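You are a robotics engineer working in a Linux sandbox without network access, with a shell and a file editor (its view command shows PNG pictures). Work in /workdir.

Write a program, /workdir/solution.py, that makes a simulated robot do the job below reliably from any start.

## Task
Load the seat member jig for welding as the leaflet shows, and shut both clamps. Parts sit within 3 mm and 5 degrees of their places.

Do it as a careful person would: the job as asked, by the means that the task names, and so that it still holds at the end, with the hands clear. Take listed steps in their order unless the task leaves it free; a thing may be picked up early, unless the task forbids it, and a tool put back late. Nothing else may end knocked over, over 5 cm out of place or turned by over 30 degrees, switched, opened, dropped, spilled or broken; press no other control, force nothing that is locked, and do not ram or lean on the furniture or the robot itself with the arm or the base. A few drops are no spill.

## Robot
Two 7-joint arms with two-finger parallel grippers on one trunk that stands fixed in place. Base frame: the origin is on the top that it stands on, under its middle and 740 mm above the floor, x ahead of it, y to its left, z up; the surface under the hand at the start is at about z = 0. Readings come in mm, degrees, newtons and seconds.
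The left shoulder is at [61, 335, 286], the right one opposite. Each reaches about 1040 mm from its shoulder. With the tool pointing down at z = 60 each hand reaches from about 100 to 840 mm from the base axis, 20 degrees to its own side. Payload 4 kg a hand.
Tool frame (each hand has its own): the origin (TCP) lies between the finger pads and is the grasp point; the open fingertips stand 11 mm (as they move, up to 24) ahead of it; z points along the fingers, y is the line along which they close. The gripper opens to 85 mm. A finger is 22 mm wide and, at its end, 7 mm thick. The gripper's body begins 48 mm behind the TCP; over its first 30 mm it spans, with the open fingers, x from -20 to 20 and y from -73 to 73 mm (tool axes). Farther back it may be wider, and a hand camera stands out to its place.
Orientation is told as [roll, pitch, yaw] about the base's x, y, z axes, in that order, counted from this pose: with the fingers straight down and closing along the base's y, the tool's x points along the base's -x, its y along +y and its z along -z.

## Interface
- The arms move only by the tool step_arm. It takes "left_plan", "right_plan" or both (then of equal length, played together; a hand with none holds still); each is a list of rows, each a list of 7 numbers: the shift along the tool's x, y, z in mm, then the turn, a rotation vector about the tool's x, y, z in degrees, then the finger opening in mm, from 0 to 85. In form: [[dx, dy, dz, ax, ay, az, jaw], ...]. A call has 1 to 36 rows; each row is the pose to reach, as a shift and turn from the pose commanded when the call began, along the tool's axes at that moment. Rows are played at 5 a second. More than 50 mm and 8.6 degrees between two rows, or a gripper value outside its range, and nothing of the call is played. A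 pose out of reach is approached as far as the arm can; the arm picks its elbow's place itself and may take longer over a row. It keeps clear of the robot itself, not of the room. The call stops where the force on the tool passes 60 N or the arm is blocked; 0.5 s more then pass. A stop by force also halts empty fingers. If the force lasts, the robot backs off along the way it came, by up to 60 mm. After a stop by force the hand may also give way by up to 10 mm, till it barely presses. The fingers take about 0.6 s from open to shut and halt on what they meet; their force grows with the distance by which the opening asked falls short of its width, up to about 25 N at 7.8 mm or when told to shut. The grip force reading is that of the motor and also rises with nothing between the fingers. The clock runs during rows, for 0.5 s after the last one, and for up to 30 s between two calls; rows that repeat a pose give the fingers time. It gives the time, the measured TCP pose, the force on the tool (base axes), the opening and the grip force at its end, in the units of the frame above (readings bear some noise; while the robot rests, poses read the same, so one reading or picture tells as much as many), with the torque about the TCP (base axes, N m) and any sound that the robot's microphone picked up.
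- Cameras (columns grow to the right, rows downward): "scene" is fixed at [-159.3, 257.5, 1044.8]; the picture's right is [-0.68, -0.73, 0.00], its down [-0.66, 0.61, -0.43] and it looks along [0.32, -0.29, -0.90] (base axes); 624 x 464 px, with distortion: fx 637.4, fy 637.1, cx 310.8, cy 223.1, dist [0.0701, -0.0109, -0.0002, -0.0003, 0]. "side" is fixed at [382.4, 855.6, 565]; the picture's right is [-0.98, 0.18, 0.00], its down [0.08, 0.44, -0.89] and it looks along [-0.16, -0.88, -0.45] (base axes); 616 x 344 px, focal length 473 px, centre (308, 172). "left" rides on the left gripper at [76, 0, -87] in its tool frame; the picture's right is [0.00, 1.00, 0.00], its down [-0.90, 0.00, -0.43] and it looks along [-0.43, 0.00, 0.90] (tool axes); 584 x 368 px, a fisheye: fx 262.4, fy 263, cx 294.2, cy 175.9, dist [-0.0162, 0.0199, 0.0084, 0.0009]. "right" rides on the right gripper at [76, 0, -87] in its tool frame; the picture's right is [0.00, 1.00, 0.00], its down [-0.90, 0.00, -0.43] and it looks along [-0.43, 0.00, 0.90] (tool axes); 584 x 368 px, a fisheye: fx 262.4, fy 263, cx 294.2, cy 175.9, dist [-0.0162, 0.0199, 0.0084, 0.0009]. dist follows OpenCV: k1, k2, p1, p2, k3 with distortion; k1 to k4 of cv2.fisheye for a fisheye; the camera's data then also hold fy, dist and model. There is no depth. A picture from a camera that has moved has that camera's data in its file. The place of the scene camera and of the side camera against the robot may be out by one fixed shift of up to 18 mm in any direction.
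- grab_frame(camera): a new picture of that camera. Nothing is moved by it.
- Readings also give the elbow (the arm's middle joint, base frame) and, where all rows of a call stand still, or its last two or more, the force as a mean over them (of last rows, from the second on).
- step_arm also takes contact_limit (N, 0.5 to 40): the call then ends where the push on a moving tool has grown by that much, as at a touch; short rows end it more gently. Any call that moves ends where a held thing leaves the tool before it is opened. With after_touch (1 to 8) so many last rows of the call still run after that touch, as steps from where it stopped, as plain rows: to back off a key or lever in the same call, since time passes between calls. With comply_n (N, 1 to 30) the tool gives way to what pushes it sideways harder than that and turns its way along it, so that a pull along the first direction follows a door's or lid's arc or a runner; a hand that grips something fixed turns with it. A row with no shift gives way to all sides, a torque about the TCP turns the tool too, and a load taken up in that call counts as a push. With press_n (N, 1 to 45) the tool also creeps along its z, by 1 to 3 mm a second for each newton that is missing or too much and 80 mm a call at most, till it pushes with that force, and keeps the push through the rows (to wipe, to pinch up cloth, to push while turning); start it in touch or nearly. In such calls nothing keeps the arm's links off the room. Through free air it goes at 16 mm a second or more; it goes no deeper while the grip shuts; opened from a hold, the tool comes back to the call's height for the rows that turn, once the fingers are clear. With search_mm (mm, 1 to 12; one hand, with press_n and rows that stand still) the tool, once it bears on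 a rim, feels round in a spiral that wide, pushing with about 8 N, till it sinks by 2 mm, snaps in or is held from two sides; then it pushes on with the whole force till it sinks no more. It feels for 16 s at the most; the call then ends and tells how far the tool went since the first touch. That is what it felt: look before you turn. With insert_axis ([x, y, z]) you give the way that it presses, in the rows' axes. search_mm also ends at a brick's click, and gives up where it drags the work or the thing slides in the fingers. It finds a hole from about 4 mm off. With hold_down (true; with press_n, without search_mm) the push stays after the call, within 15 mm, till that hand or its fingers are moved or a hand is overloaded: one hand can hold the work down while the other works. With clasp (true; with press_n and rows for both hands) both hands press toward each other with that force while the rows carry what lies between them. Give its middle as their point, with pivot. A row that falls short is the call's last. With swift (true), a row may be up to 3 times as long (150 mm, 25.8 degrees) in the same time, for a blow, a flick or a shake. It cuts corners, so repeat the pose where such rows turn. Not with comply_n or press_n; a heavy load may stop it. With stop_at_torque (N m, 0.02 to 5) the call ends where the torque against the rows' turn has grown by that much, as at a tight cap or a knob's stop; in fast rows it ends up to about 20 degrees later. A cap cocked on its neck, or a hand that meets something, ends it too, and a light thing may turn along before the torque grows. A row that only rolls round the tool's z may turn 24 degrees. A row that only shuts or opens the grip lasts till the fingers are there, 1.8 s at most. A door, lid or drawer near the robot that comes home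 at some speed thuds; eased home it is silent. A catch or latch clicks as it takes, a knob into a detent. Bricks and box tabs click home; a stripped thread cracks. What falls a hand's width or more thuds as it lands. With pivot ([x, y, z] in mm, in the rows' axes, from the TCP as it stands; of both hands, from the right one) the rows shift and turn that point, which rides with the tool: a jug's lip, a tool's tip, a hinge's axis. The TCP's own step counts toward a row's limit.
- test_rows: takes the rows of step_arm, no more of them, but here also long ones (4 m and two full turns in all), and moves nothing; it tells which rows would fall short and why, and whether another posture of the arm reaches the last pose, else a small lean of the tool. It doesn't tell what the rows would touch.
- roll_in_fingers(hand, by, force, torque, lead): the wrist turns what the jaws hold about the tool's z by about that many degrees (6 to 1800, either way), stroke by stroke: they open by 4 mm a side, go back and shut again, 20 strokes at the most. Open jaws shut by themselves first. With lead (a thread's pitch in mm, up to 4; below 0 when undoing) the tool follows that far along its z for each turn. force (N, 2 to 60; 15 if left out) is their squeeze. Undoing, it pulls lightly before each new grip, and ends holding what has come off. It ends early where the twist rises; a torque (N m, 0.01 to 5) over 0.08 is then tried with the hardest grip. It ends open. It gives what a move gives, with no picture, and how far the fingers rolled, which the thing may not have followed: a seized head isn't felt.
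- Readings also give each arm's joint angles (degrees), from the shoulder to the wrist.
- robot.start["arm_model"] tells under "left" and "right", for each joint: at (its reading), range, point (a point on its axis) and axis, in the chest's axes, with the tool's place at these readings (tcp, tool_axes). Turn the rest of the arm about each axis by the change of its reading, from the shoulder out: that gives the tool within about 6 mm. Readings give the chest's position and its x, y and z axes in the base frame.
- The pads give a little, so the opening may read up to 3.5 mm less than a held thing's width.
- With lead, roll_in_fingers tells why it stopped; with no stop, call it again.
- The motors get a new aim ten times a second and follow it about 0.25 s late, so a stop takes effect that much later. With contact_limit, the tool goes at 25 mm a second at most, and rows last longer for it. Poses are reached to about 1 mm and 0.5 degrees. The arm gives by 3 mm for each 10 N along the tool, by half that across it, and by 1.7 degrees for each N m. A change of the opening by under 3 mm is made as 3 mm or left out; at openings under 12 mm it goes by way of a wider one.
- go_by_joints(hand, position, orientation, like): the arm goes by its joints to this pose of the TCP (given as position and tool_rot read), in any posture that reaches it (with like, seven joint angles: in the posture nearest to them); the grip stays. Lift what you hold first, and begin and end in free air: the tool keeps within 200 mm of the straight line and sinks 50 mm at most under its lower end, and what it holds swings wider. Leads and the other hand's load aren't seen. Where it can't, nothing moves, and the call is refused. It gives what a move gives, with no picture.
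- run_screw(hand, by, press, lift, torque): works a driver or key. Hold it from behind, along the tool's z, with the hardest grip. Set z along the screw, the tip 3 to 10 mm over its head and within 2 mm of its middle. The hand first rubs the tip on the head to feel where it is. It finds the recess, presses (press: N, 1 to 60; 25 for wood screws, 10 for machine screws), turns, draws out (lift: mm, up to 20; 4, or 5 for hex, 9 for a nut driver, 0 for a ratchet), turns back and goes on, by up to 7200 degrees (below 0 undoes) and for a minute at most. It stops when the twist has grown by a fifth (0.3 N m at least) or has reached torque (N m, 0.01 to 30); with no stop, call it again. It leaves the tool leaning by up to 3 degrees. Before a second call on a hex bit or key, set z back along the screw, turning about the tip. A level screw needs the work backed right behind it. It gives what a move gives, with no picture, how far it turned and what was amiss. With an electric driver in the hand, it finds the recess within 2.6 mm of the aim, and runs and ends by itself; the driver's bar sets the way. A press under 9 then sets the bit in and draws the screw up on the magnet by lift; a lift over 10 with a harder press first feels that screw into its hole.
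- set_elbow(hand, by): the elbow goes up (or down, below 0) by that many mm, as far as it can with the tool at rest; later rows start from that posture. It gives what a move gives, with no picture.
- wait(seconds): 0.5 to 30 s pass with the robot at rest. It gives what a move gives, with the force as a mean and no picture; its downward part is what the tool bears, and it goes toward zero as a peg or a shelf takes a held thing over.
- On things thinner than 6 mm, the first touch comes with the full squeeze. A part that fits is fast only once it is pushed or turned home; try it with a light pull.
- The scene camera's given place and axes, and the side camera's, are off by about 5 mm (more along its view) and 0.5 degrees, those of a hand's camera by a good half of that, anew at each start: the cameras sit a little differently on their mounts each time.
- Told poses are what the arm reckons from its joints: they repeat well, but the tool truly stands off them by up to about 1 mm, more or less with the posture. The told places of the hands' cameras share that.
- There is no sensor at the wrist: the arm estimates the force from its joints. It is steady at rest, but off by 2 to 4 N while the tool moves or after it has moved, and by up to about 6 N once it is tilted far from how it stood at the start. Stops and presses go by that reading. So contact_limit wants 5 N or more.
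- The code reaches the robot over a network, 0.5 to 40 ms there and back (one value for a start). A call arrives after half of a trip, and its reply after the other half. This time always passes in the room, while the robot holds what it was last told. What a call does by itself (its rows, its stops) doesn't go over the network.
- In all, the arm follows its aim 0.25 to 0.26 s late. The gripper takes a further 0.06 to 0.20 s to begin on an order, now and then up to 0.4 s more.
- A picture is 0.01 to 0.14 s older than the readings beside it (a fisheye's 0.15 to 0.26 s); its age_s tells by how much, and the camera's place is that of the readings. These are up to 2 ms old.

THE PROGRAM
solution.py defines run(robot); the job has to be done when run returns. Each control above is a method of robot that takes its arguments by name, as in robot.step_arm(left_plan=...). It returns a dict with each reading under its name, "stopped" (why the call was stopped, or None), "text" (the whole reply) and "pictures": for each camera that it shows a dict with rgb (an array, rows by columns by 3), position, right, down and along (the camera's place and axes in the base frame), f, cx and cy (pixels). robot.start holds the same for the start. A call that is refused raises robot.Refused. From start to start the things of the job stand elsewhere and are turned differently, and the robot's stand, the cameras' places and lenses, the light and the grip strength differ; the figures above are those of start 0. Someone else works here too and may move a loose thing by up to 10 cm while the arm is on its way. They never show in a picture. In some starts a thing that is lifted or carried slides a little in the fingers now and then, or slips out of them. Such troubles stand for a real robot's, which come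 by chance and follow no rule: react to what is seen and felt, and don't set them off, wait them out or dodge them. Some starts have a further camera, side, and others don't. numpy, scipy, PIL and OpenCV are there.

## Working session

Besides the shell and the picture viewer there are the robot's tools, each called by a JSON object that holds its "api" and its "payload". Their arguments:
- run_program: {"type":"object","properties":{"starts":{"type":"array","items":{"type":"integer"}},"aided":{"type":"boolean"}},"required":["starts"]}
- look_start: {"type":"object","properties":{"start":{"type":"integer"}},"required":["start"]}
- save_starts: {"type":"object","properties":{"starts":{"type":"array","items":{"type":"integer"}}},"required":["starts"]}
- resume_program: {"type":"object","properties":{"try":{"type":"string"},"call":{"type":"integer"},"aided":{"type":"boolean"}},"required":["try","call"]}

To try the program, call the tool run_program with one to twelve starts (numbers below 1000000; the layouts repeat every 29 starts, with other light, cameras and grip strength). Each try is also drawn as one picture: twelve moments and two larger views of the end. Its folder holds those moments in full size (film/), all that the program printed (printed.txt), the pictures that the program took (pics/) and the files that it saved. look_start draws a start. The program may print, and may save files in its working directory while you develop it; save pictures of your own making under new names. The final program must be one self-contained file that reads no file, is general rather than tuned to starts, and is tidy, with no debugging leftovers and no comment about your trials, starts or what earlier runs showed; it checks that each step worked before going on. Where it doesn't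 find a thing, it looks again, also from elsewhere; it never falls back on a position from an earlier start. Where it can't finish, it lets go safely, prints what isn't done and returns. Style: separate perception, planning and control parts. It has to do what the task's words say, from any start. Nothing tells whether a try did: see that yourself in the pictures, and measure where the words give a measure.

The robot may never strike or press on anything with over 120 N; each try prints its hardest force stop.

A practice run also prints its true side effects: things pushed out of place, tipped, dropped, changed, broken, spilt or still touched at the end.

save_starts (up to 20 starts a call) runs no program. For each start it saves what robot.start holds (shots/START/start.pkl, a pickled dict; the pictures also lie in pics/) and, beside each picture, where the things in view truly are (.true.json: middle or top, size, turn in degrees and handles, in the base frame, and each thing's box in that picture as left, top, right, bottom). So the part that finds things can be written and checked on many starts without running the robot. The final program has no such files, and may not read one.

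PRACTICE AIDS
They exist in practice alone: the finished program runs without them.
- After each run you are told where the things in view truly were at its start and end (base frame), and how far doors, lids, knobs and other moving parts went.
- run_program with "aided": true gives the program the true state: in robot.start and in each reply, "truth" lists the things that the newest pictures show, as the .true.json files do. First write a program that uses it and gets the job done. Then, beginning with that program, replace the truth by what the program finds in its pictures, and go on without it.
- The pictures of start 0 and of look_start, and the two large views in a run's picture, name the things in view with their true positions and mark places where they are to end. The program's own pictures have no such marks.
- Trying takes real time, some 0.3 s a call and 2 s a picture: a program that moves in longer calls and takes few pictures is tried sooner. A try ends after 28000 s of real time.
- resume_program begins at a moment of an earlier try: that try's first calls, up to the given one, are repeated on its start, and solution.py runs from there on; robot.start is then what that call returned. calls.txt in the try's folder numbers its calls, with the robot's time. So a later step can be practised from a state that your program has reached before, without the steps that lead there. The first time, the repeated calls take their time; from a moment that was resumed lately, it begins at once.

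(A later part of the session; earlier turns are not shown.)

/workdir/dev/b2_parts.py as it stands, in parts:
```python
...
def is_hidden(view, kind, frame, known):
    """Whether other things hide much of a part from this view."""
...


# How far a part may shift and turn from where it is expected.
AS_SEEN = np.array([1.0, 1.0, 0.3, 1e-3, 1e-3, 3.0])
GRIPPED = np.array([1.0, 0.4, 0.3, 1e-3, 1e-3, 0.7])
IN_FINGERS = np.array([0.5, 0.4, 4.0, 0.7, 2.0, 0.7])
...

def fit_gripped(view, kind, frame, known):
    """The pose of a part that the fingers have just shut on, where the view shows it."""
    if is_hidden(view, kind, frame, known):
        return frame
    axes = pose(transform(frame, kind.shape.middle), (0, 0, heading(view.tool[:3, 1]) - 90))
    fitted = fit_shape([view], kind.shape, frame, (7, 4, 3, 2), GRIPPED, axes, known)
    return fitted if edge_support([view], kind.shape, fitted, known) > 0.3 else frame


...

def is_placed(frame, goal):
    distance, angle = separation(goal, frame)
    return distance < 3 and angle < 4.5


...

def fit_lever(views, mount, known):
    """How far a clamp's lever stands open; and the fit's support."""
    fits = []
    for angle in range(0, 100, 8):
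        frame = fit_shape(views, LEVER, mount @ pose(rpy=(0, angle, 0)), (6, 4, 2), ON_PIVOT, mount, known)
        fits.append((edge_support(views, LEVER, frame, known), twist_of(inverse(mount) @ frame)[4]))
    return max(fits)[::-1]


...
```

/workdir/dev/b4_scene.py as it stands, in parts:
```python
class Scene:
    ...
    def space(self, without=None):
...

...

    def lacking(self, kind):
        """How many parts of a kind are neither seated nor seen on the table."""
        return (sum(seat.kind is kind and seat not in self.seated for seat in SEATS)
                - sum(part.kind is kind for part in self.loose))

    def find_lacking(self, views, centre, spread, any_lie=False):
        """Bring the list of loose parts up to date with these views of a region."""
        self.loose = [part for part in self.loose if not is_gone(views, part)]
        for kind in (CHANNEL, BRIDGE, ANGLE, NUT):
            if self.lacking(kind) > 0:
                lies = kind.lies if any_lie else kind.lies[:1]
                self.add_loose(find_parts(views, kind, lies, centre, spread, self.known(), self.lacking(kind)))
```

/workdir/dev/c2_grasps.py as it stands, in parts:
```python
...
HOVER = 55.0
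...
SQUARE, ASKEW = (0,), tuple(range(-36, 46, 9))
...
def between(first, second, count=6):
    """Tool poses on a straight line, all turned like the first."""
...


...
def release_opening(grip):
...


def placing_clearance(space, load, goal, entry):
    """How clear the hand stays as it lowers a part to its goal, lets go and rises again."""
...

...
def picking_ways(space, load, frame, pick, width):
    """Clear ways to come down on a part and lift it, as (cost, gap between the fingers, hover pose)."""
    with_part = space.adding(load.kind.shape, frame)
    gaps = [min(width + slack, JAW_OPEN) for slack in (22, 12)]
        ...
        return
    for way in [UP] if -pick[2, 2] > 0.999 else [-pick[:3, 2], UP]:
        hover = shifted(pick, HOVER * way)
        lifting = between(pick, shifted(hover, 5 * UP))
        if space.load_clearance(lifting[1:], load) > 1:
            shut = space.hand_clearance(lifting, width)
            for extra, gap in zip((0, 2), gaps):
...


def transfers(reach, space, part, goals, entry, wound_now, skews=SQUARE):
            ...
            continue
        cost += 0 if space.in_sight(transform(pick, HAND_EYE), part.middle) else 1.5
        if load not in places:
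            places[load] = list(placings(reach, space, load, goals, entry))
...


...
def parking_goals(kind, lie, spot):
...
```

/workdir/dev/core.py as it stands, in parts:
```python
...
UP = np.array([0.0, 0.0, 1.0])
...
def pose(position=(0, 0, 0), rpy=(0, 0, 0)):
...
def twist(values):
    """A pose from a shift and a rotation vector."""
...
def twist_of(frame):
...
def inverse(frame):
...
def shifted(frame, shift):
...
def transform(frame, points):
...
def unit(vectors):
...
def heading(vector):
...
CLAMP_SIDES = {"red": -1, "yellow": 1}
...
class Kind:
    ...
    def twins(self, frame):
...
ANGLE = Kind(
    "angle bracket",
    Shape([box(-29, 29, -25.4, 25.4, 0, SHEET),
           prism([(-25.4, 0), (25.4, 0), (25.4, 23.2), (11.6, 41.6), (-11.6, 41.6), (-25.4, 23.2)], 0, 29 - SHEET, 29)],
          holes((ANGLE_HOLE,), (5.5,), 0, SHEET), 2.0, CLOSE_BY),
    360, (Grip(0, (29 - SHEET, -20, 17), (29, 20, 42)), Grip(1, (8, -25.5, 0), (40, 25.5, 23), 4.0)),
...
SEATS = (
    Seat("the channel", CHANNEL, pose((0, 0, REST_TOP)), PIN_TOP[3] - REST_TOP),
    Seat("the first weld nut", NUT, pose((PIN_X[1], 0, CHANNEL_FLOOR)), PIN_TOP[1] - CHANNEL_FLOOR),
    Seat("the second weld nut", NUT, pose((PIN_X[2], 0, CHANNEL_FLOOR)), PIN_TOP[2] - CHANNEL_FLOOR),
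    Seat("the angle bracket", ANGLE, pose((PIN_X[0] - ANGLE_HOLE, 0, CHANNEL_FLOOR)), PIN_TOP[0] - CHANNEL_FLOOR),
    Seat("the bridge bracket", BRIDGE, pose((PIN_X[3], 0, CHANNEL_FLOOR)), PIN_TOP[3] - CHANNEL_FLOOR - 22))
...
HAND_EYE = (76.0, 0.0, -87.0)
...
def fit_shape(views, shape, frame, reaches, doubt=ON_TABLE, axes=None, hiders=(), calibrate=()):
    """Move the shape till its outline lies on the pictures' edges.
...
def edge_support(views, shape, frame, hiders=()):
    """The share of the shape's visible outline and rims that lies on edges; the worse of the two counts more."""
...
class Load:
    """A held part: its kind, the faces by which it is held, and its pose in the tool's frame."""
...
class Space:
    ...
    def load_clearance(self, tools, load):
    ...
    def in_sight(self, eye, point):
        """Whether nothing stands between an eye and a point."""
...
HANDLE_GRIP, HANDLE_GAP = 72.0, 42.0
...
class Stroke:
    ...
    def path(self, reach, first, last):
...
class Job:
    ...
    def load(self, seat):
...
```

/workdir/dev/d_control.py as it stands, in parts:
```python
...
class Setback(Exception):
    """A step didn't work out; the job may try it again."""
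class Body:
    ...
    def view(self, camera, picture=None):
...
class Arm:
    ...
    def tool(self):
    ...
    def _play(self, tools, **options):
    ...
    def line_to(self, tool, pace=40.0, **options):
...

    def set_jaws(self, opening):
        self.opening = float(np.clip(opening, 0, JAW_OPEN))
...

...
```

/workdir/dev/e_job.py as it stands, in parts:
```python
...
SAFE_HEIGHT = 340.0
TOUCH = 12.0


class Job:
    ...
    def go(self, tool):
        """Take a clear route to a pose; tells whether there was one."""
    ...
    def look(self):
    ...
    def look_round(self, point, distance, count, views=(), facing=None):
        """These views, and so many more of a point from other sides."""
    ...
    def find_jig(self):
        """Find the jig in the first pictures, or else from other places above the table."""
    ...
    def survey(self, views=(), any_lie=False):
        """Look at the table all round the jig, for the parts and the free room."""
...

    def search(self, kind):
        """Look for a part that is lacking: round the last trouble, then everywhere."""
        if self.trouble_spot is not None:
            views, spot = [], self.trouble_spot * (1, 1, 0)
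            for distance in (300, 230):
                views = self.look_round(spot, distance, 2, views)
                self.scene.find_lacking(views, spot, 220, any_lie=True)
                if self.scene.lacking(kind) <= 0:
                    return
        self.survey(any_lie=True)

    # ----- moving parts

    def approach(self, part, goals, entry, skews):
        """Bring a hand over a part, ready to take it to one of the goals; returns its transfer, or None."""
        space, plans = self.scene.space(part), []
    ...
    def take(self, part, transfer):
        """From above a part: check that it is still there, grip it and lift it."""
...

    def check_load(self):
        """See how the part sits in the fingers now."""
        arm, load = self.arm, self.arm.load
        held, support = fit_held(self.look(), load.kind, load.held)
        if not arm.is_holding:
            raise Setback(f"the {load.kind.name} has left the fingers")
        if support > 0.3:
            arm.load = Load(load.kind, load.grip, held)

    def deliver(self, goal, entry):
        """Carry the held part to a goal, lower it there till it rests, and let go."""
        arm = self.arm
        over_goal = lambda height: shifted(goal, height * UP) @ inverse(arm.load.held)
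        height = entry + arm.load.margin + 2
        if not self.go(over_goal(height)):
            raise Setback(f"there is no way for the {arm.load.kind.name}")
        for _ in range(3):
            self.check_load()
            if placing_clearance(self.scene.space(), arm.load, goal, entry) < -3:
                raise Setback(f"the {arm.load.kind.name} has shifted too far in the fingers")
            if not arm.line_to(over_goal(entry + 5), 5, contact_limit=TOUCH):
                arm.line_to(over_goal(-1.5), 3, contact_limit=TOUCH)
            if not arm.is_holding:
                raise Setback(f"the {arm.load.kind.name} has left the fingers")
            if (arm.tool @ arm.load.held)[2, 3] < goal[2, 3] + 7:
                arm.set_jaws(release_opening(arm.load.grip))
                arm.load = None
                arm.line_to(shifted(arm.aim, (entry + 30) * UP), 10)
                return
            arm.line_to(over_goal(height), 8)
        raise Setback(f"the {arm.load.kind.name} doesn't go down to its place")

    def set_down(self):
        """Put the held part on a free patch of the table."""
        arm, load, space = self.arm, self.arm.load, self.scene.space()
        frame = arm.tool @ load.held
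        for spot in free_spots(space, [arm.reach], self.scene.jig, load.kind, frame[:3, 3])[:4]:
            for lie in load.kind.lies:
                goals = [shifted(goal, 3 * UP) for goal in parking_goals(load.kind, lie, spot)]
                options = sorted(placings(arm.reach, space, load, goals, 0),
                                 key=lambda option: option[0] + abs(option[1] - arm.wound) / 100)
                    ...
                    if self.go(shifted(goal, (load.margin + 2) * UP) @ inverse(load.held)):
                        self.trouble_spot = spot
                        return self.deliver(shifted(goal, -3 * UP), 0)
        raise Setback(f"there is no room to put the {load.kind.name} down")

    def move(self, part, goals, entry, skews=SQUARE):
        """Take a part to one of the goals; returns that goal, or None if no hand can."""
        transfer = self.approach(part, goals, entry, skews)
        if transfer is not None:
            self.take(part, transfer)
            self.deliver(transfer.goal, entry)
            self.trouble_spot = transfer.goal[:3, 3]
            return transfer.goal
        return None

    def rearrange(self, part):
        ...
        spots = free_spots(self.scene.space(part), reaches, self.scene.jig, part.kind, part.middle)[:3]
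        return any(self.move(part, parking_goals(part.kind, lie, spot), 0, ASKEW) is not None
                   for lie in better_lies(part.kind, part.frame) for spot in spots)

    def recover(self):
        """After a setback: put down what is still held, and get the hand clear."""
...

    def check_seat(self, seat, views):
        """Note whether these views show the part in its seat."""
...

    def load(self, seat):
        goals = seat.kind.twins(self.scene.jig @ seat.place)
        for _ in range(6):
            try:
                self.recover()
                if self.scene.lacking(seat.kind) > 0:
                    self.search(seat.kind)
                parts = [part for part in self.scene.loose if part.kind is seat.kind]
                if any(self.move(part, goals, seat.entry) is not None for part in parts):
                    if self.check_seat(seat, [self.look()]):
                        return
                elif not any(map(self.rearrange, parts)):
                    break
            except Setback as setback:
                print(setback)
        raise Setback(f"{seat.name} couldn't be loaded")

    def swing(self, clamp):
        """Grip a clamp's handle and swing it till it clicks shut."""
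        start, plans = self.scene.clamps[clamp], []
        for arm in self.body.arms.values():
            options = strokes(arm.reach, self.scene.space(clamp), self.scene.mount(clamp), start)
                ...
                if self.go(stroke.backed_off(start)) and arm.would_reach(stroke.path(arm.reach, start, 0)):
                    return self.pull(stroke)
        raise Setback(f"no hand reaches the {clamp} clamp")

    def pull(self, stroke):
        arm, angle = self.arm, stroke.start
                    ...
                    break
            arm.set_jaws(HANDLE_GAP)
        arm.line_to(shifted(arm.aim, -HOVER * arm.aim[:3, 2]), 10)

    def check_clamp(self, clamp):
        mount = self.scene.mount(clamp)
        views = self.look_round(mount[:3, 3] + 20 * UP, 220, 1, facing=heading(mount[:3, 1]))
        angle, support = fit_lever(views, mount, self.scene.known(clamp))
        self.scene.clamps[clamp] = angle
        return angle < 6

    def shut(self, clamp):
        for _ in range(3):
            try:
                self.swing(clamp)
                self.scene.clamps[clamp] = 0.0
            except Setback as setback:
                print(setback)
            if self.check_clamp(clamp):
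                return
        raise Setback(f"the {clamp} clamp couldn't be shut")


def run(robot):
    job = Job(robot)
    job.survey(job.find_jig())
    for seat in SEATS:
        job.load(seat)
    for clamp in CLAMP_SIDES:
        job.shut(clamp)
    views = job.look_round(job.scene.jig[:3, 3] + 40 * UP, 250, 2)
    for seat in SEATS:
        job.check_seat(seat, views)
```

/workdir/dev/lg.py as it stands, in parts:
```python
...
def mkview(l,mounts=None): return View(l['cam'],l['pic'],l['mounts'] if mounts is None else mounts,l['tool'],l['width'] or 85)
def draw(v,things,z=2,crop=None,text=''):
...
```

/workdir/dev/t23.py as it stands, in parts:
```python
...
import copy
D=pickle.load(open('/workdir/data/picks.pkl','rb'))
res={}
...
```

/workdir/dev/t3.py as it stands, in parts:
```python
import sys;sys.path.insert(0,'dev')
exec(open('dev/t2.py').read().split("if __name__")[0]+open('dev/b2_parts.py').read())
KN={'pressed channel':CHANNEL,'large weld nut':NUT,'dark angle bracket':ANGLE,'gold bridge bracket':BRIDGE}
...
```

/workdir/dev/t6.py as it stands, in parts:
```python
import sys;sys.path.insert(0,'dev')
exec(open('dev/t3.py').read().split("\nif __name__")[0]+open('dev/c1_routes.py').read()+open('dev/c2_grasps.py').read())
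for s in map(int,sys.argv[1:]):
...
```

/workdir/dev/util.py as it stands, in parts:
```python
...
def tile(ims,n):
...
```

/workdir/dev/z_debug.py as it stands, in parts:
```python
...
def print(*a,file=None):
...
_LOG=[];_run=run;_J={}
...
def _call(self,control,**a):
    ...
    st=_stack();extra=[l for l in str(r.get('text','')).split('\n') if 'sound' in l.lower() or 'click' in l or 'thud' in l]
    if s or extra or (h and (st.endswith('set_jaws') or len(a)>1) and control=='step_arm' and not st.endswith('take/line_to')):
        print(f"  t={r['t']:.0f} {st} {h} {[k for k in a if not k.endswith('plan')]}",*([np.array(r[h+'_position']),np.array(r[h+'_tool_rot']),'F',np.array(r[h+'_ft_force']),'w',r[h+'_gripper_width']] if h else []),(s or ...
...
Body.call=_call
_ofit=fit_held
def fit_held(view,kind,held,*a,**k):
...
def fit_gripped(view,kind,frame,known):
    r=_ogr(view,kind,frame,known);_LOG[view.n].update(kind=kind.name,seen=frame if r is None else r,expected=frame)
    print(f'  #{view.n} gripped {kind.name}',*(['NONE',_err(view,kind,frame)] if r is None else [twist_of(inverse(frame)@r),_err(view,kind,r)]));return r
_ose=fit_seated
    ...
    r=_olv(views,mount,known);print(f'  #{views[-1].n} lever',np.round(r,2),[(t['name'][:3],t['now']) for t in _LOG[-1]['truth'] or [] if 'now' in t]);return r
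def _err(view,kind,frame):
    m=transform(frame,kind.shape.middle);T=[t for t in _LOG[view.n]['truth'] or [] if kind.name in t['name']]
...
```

View /workdir/pics/a.png

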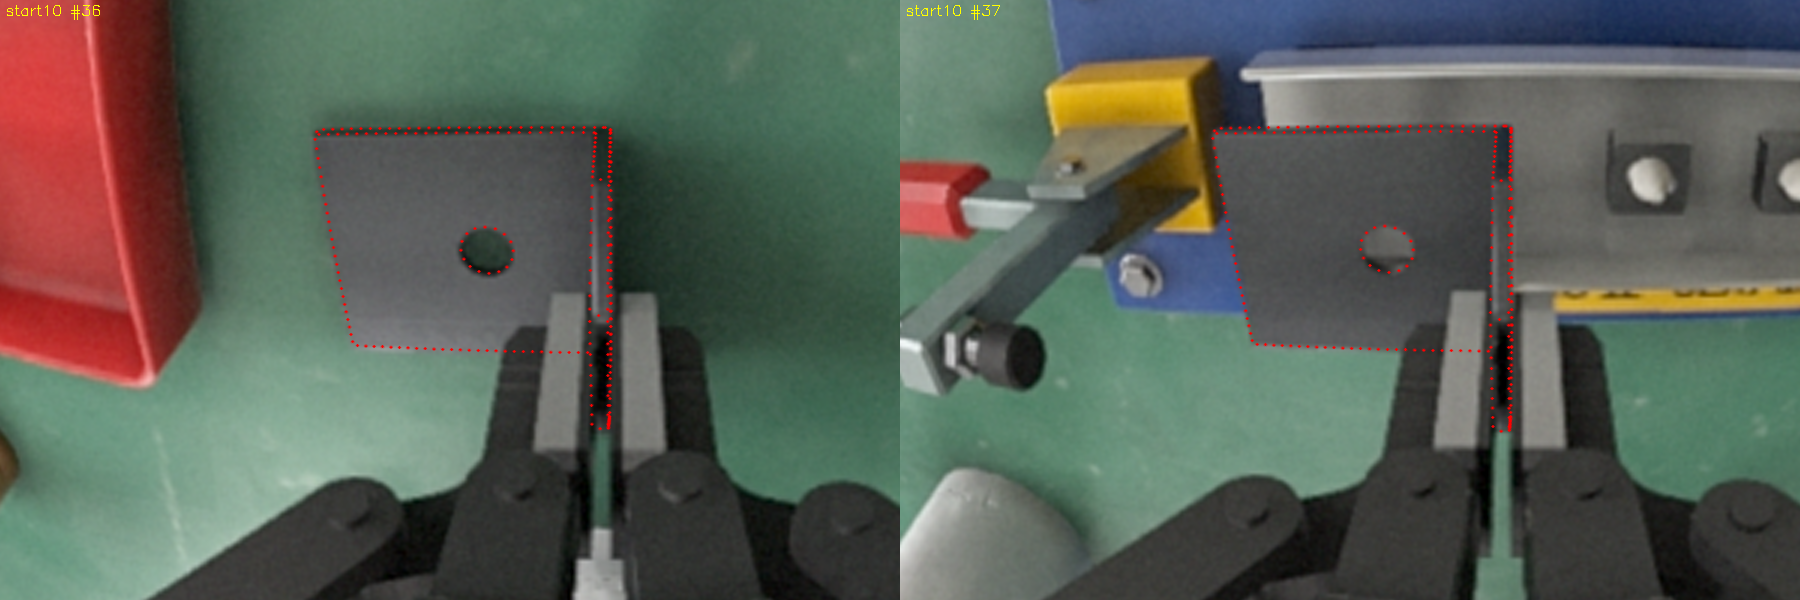

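```bash
cd /workdir && python - <<'EOF'
import sys;sys.path.insert(0,'dev')
from lg import *
D=pickle.load(open('/workdir/data/picks.pkl','rb'));ims=[]
for name,n,kn,s,(a,b,c),tr in D:
    if 'angle' in kn:
        v=mkview(b);sup=edge_support([v],ANGLE.shape,b['seen']);print(name,n,round(sup,2),twist_of(inverse(s)@a['seen']),twist_of(inverse(b['expected'])@b['seen']))
        if abs(twist_of(inverse(s)@a['seen'])[:2]).max()>2.5 or sup<.5: ims+=[draw(mkview(x),[(ANGLE.shape,f)],3,(transform(f,ANGLE.shape.middle),300,220),name) for x,f in ((a,s),(b,b['seen']))]
cv2.imwrite('pics/a.png',tile(ims,2))
EOF
```

```text
013_start1 28 0.77 [-0.04 -0.16  0.   -0.   -0.    0.07] [-0.71  0.21  0.   -0.    0.   -0.5 ]
013_start10 35 0.75 [ 0.79  1.5   0.    0.   -0.   -0.28] [ 0.07 -0.75  0.   -0.    0.   -0.13]
013_start11 24 0.89 [-0.03 -0.82  0.   -0.   -0.    0.02] [-0.31 -0.99  0.   -0.    0.   -0.01]
013_start12 30 0.76 [ 0.08 -0.46 -0.    0.   -0.    0.39] [-0.35  0.35  0.   -0.    0.   -0.02]
013_start14 27 0.67 [-0.01  0.65 -0.   -0.   -0.   -0.8 ] [-0.01 -0.13 -0.   -0.   -0.   -0.27]
013_start15 27 0.72 [ 0.13 -0.21  0.    0.   -0.   -0.15] [-0.01  1.3  -0.   -0.   -0.    0.11]
013_start16 27 0.23 [ 0.83 -0.06 -0.   -0.    0.   -0.89] [ 0.06  1.95 -0.    0.   -0.    0.09]
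013_start16 32 0.8 [ 0.14 -0.46 -0.   -0.   -0.   -0.02] [-0.44  0.52  0.    0.    0.   -0.02]
013_start17 24 0.62 [-0.48  0.78 -0.    0.   -0.   -0.55] [-0.08  1.1  -0.   -0.   -0.   -0.03]
013_start18 24 0.56 [-0.09  3.23 -0.    0.   -0.    0.1 ] [-0.51  1.64 -0.   -0.    0.   -0.43]
013_start2 24 0.84 [-0.19  0.82 -0.   -0.   -0.   -0.25] [-0.3  -0.69  0.    0.   -0.   -0.19]
013_start4 27 0.77 [ 1.03 -0.31 -0.   -0.   -0.    0.92] [ 0.05 -0.29 -0.   -0.   -0.    0.21]
013_start7 24 0.85 [ 0.09  0.41 -0.   -0.    0.   -0.46] [-0.41 -0.1   0.    0.    0.    0.12]
```

View /workdir/pics/a.png

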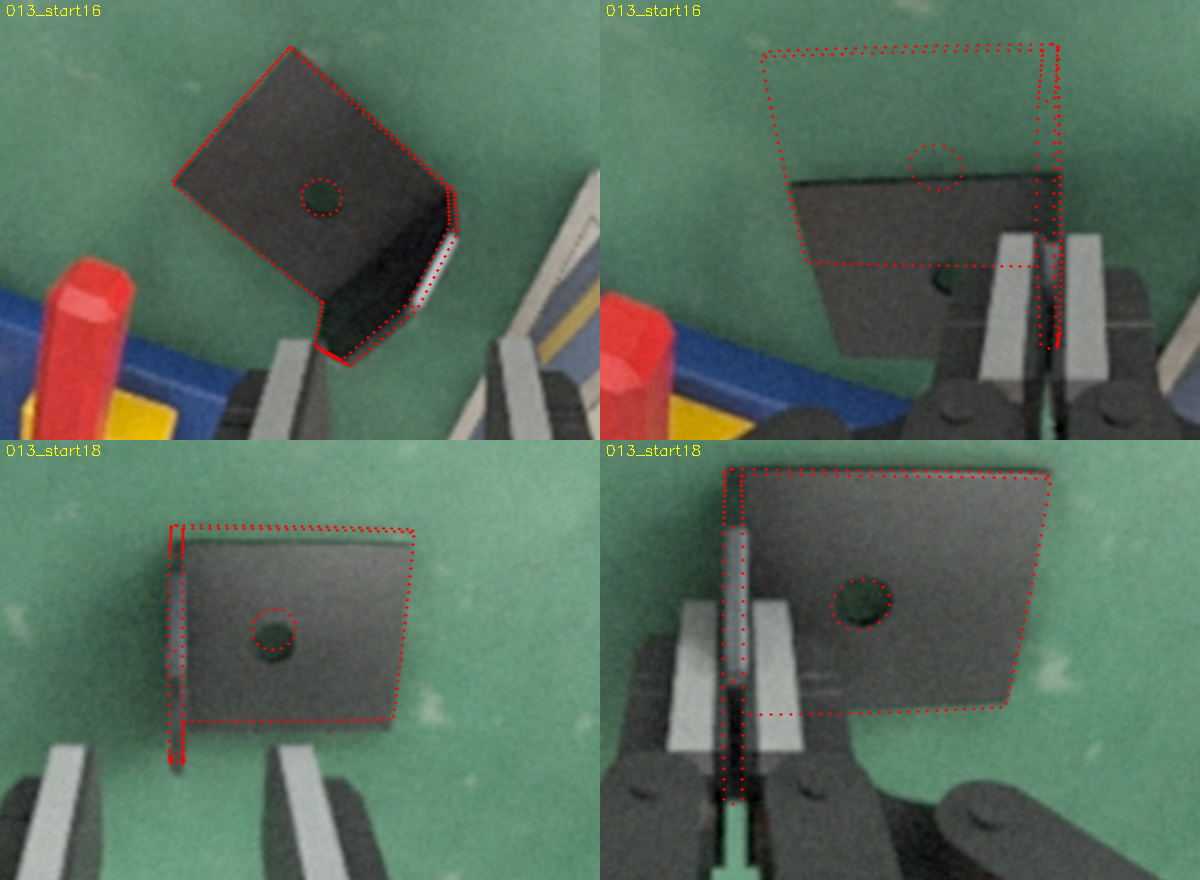

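```bash
cd /workdir && python - <<'EOF'
p='dev/b2_parts.py';s=open(p).read()
a=s.index('def fit_gripped');b=s.index('def is_placed')
s=s[:a]+'''def fit_in_fingers(view, kind, frame, guesses, doubt, known):
    """The best fit of a part between the fingers from guesses of how it has moved; and its support."""
    axes = pose(transform(view.tool, (0, 0, 17)), (0, 0, heading(view.tool[:3, 1]) - 90))
    fits = []
    for guess in guesses:
        moved = axes @ twist(guess) @ inverse(axes) @ frame
        fitted = fit_shape([view], kind.shape, moved, (6, 4, 3, 2), doubt, axes, known)
        fits.append((edge_support([view], kind.shape, fitted, known) - 0.07 * np.count_nonzero(guess), fitted))
    return max(fits, key=lambda fit: fit[0])[::-1]


def fit_gripped(view, kind, frame, known):
    """The pose of a part that the fingers have just shut on; None if it isn't near where it is expected."""
    if is_hidden(view, kind, frame, known):
        return frame
    guesses = [(push, 0, 0, 0, 0, 0) for push in range(-25, 26, 5)]
    frame, support = fit_in_fingers(view, kind, frame, guesses, GRIPPED, known)
    return frame if support > 0.35 else None


def fit_held(view, kind, held, known):
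    """A held part's pose in the tool's frame, where it may have slid down or tipped."""
    guesses = [(0, 0, -drop, 0, tip, 0) for drop in (0, 4, 8, -4) for tip in (0, -8, 8, -16, 16)]
    frame, support = fit_in_fingers(view, kind, view.tool @ held, guesses, IN_FINGERS, known)
    return inverse(view.tool) @ frame if support > 0.35 else held


'''+s[b:]
open(p,'w').write(s)

p='dev/c2_grasps.py';s=open(p).read()
s=s.replace('''    for way in [UP] if -pick[2, 2] > 0.999 else [-pick[:3, 2], UP]:
        hover = shifted(pick, HOVER * way)
        lifting = between(pick, shifted(hover, 5 * UP))
        if space.load_clearance(lifting[1:], load) > 1:
''','''    for way in [UP] if -pick[2, 2] > 0.999 else [-pick[:3, 2], UP]:
        hover = shifted(pick, HOVER * way)
        lifting = between(pick, shifted(hover, 5 * UP))
        if space.load_clearance(lifting[1:], load) > min(1, space.load_clearance([pick], load) - 0.5):
''')
s=s.replace('''        cost += 0 if space.in_sight(transform(pick, HAND_EYE), part.middle) else 1.5
''','''        eye = transform(pick, HAND_EYE)
        cost += 1.5 * (not space.in_sight(eye, part.middle)) + 4 * max(0, 0.6 - unit(eye - part.middle)[2])
''')
open(p,'w').write(s)

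p='dev/d_control.py';s=open(p).read()
s=s.replace('''    def set_jaws(self, opening):''','''    def rub(self, about):
        """Press lightly on what the load has met, and shift and turn it a little in this frame."""
        pressing = shifted(self.aim, -1.5 * UP)
        steps = ((0, 0), (1.8, 0), (-1.8, 0), (-1.4, 1.1), (1.4, 1.1), (1.4, -1.1), (-1.4, -1.1), (0, 0))
        self._play([about @ pose((0, across, 0), (0, 0, turn)) @ inverse(about) @ pressing
                    for first, second in zip(steps, steps[1:]) for across, turn in np.linspace(first, second, 3)])

    def set_jaws(self, opening):''')
open(p,'w').write(s)

p='dev/e_job.py';s=open(p).read()
a=s.index('    def check_load');b=s.index('    def set_down')
s=s[:a]+'''    def check_load(self):
        """See how the part sits in the fingers now; returns its pose."""
        arm, load = self.arm, self.arm.load
        held = fit_held(self.look(), load.kind, load.held, self.scene.known())
        if not arm.is_holding:
            raise Setback(f"the {load.kind.name} has left the fingers")
        arm.load = Load(load.kind, load.grip, held)
        return arm.tool @ held

    def lower(self, goal, entry):
        """Lower the held part on to its goal, easing it past a rim that it meets; tells whether it is there."""
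        arm = self.arm
        over_goal = lambda height: shifted(goal, height * UP) @ inverse(arm.load.held)
        height = lambda: (arm.tool @ arm.load.held - goal)[2, 3]
        if not arm.line_to(over_goal(entry + 5), 5, contact_limit=TOUCH):
            arm.line_to(over_goal(-1.5), 3, contact_limit=TOUCH)
        if not entry:
            return height() < 7
        if height() > 3 and not is_placed(self.check_load(), goal):
            arm.rub(goal)
            arm.line_to(shifted(arm.aim, -(height() + 1.5) * UP), 3, contact_limit=TOUCH)
        return is_placed(self.check_load(), goal)

    def deliver(self, goal, entry):
        """Carry the held part to a goal, which it enters from entry mm above, and let go."""
        arm, kind = self.arm, self.arm.load.kind
        height = entry + arm.load.margin + 2
        if not self.go(shifted(goal, height * UP) @ inverse(arm.load.held)):
            raise Setback(f"there is no way for the {kind.name}")
        for _ in range(3):
            self.check_load()
            if placing_clearance(self.scene.space(), arm.load, goal, entry) < -3:
                raise Setback(f"the {kind.name} has shifted too far in the fingers")
            if self.lower(goal, entry):
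                arm.set_jaws(release_opening(arm.load.grip))
                arm.load, self.trouble_spot = None, goal[:3, 3]
                arm.line_to(shifted(arm.aim, (entry + 30) * UP), 10)
                return
            arm.line_to(shifted(arm.aim, (height - (arm.tool @ arm.load.held - goal)[2, 3]) * UP), 8)
        raise Setback(f"the {kind.name} doesn't go down to its place")

'''+s[b:]
s=s.replace('''                        self.trouble_spot = spot
                        return self.deliver''','''                        return self.deliver''')
s=s.replace('''        """Take a part to one of the goals; returns that goal, or None if no hand can."""
        transfer = self.approach(part, goals, entry, skews)
        if transfer is not None:
            self.take(part, transfer)
            self.deliver(transfer.goal, entry)
            self.trouble_spot = transfer.goal[:3, 3]
            return transfer.goal
        return None
''','''        """Take a part to one of the goals; tells whether a hand could."""
        transfer = self.approach(part, goals, entry, skews)
        if transfer is not None:
            self.take(part, transfer)
            self.deliver(transfer.goal, entry)
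        return transfer is not None
''')
s=s.replace("parking_goals(part.kind, lie, spot), 0, ASKEW) is not None","parking_goals(part.kind, lie, spot), 0, ASKEW)")
a=s.index('    def check_seat');b=s.index('    def swing')
s=s[:a]+'''    def load(self, seat):
        """Bring a part to its seat, and see that it sits there."""
        scene = self.scene
        for _ in range(8):
            try:
                self.recover()
                if scene.lacking(seat.kind) > 0:
                    self.search(seat.kind)
                if seat in scene.seated:
                    return
                parts = [part for part in scene.loose if part.kind is seat.kind]
                if any(self.move(part, seat.kind.twins(scene.jig @ seat.place), seat.entry) for part in parts):
                    if scene.note_seat(seat, [self.look()]):
                        return
                elif not any(map(self.rearrange, parts)):
                    break
            except Setback as setback:
                print(setback)
        raise Setback(f"{seat.name} couldn't be loaded")

'''+s[b:]
a=s.index('    def search');b=s.index('    # ----- moving parts')
s=s[:a]+'''    def search(self, kind):
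        """Look for a part that is lacking: round the last trouble, then everywhere."""
        scene = self.scene
        if self.trouble_spot is not None:
            views, spot = [], self.trouble_spot * (1, 1, 0)
            for distance in (300, 230):
                views = self.look_round(spot, distance, 2, views)
                for seat in scene.open_seats(kind):
                    scene.note_seat(seat, views)
                scene.find_lacking(views, spot, 220, any_lie=True)
                if scene.lacking(kind) <= 0:
                    return
        self.survey(any_lie=True)

'''+s[b:]
a=s.index('    def check_clamp')
s=s[:a]+'''    def check_clamp(self, clamp):
        """Look at a clamp's lever; tells whether it is shut."""
        mount = self.scene.mount(clamp)
        views = self.look_round(mount[:3, 3] + 20 * UP, 220, 1, facing=heading(mount[:3, 1]))
        if views:
            self.scene.clamps[clamp] = lever_angle(views, mount, self.scene.known(clamp))
        return bool(views) and self.scene.clamps[clamp] < LEVER_SHUT

    def shut(self, clamp):
        for _ in range(4):
            try:
                self.swing(clamp)
                if self.check_clamp(clamp):
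                    return
            except Setback as setback:
                print(setback)
        raise Setback(f"the {clamp} clamp couldn't be shut")

    def do(self):
        self.survey(self.find_jig())
        for seat in SEATS:
            self.load(seat)
        for clamp in CLAMP_SIDES:
            self.shut(clamp)
        views = self.look_round(self.scene.jig[:3, 3] + 40 * UP, 200, 2, facing=heading(self.scene.jig[:3, 1]))
        for seat in SEATS:
            if not self.scene.note_seat(seat, views):
                print(f"the last look couldn't confirm {seat.name}")

    def let_go(self):
        """Leave nothing in the hand: a part that finds no better place is lowered where it is."""
        arm = self.arm
        try:
            self.recover()
        except Setback as setback:
            print(setback)
            if arm.is_holding:
                arm.line_to(shifted(arm.aim, -arm.aim[2, 3] * UP), 5, contact_limit=8)
                arm.set_jaws(release_opening(arm.load.grip))
                arm.line_to(shifted(arm.aim, 80 * UP), 10)

    def undone(self):
        return ([f"loading {seat.name}" for seat in SEATS if seat not in self.scene.seated]
                + [f"shutting the {clamp} clamp" for clamp, angle in self.scene.clamps.items() if angle >= LEVER_SHUT])


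def run(robot):
    job = Job(robot)
    try:
        job.do()
    except Setback as setback:
        print(setback)
        job.let_go()
    print("Not done: " + ", ".join(job.undone()) if job.undone() else "The jig is loaded and both clamps are shut.")
'''
s=s.replace('''            arm.set_jaws(HANDLE_GAP)
        arm.line_to''','''            arm.set_jaws(HANDLE_GAP)
        self.scene.clamps[clamp] = max(angle, LEVER_SHUT)
        arm.line_to''').replace("return self.pull(stroke)","return self.pull(clamp, stroke)").replace("def pull(self, stroke):","def pull(self, clamp, stroke):")
s=s.replace("TOUCH = 12.0\n","TOUCH = 12.0\nLEVER_SHUT = 4.0\n")
open(p,'w').write(s)

p='dev/b2_parts.py';s=open(p).read()
s=s.replace('''def fit_lever(views, mount, known):
    """How far a clamp's lever stands open; and the fit's support."""''','''def lever_angle(views, mount, known):
    """How far a clamp's lever stands open."""''').replace("    return max(fits)[::-1]\n","    return max(fits)[1]\n")
open(p,'w').write(s)

p='dev/b4_scene.py';s=open(p).read()
a=s.index('    def lacking');b=s.index('    def find_lacking')
s=s[:a]+'''    def open_seats(self, kind):
        return [seat for seat in SEATS if seat.kind is kind and seat not in self.seated]

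    def lacking(self, kind):
        """How many parts of a kind are neither seated nor seen lying about."""
        return len(self.open_seats(kind)) - sum(part.kind is kind for part in self.loose)

    def note_seat(self, seat, views):
        """Tells whether these views show a part in this seat, and keeps that in mind."""
        goal, known = self.jig @ seat.place, self.known(seat)
        is_seated = any(seat_support([view], seat.kind, goal, known) > 0.57 for view in views)
        if is_seated:
            self.seated[seat] = goal
        return is_seated

'''+s[b:]
open(p,'w').write(s)

p='dev/z_debug.py';s=open(p).read()
a=s.index('_ofit=fit_held');b=s.index('_ocon=')
s=s[:a]+'''_ofif=fit_in_fingers;_SUP=[0]
def fit_in_fingers(*a):
    r=_ofif(*a);_SUP[0]=round(r[1],2);return r
_ofit=fit_held
def fit_held(view,kind,held,*a,**k):
    r=_ofit(view,kind,held,*a,**k);_LOG[view.n].update(kind=kind.name,held0=held.copy(),held1=r.copy())
    print(f'  #{view.n} held {kind.name} change',twist_of(r@inverse(held)),'support',_SUP[0],_err(view,kind,view.tool@r));return r
'''+s[b:]
s=s.replace("[twist_of(inverse(frame)@r),_err(view,kind,r)]));return r","[twist_of(inverse(frame)@r),_err(view,kind,r)]),'support',_SUP[0]);return r")
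a=s.index('_ose=');b=s.index('def _err')
s=s[:a]+'''_ose=seat_support
def seat_support(views,kind,goal,known):
    r=_ose(views,kind,goal,known);_LOG[views[-1].n].update(seen=goal,kind=kind.name)
    print(f'  #{views[-1].n} seated {kind.name}',np.round(r,2),'TRUE',_err(views[-1],kind,goal));return r
_olv=lever_angle
def lever_angle(views,mount,known):
    r=_olv(views,mount,known);print(f'  #{views[-1].n} lever',np.round(r,2),[(t['name'][:3],t['now']) for t in _LOG[-1]['truth'] or [] if 'now' in t]);return r
'''+s[b:]
s=s.replace("(st.endswith('set_jaws') or len(a)>1)","('rub' in st or len(a)>1)")
open(p,'w').write(s)
EOF
grep -h "lever" runs/013_*/debug.txt | cut -c1-70 | tr '\n' ';' ; dev/build.sh z_debug.py
```

```text
  #39 lever [-0.3  0.7] [('red', 0.3), ('yel', 95.0)];  #40 lever [1.3 0.7] [('yel', 0.1), ('red', 0.3)];  #35 lever [1.  0.6] [('red', 0.0), ('yel', 95.0)];  #36 lever [-1.4  0.7] [('yel', 0.0), ('red', 0.0)];  #38 lever [1.3 0.6] [('red', 0.1), ('yel', 95.0)];  #39 lever [2.  0.5] [('yel', 0.2), ('red', 0.1)];  #45 lever [-0.5  0.5] [('red', -0.0), ('yel', 95.0)];  #46 lever [-0.8  0.6] [('yel', 0.1), ('red', -0.0)];  #47 lever [-1.   0.7] [('red', -0.0), ('yel', 95.0)];  #48 lever [1.2 0.6] [('yel', -0.0), ('red', -0.0)];  #41 lever [-1.4  0.6] [('red', -0.0), ('yel', 95.0)];  #42 lever [1.  0.6] [('yel', -0.0), ('red', -0.0)];  #57 lever [1.  0.6] [('red', 0.3), ('yel', 95.0)];  #58 lever [-1.   0.6] [('yel', -0.0), ('red', 0.3)];  #44 lever [-1.3  0.6] [('red', 0.2), ('yel', 95.0)];  #45 lever [1.7 0.7] [('yel', 0.3), ('red', 0.2)];  #36 lever [0.9 0.6] [('red', -0.0), ('yel', 95.0)];  #37 lever [6.1 0.6] [('yel', 6.0), ('red', -0.0)];  #38 lever [6.3 0.6] [('yel', 5.9), ('red', -0.0)];  #39 lever [6.3 0.6] [('yel', 5.9), ('red', -0.0)];  #35 lever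 [-0.9  0.6] [('red', 0.0), ('yel', 95.0)];  #36 lever [-1.   0.6] [('yel', 0.0), ('red', 0.0)];  #35 lever [0.8 0.6] [('red', -0.0), ('yel', 95.0)];  #36 lever [0.8 0.7] [('yel', 0.0), ('red', -0.0)];1937 core.py
```

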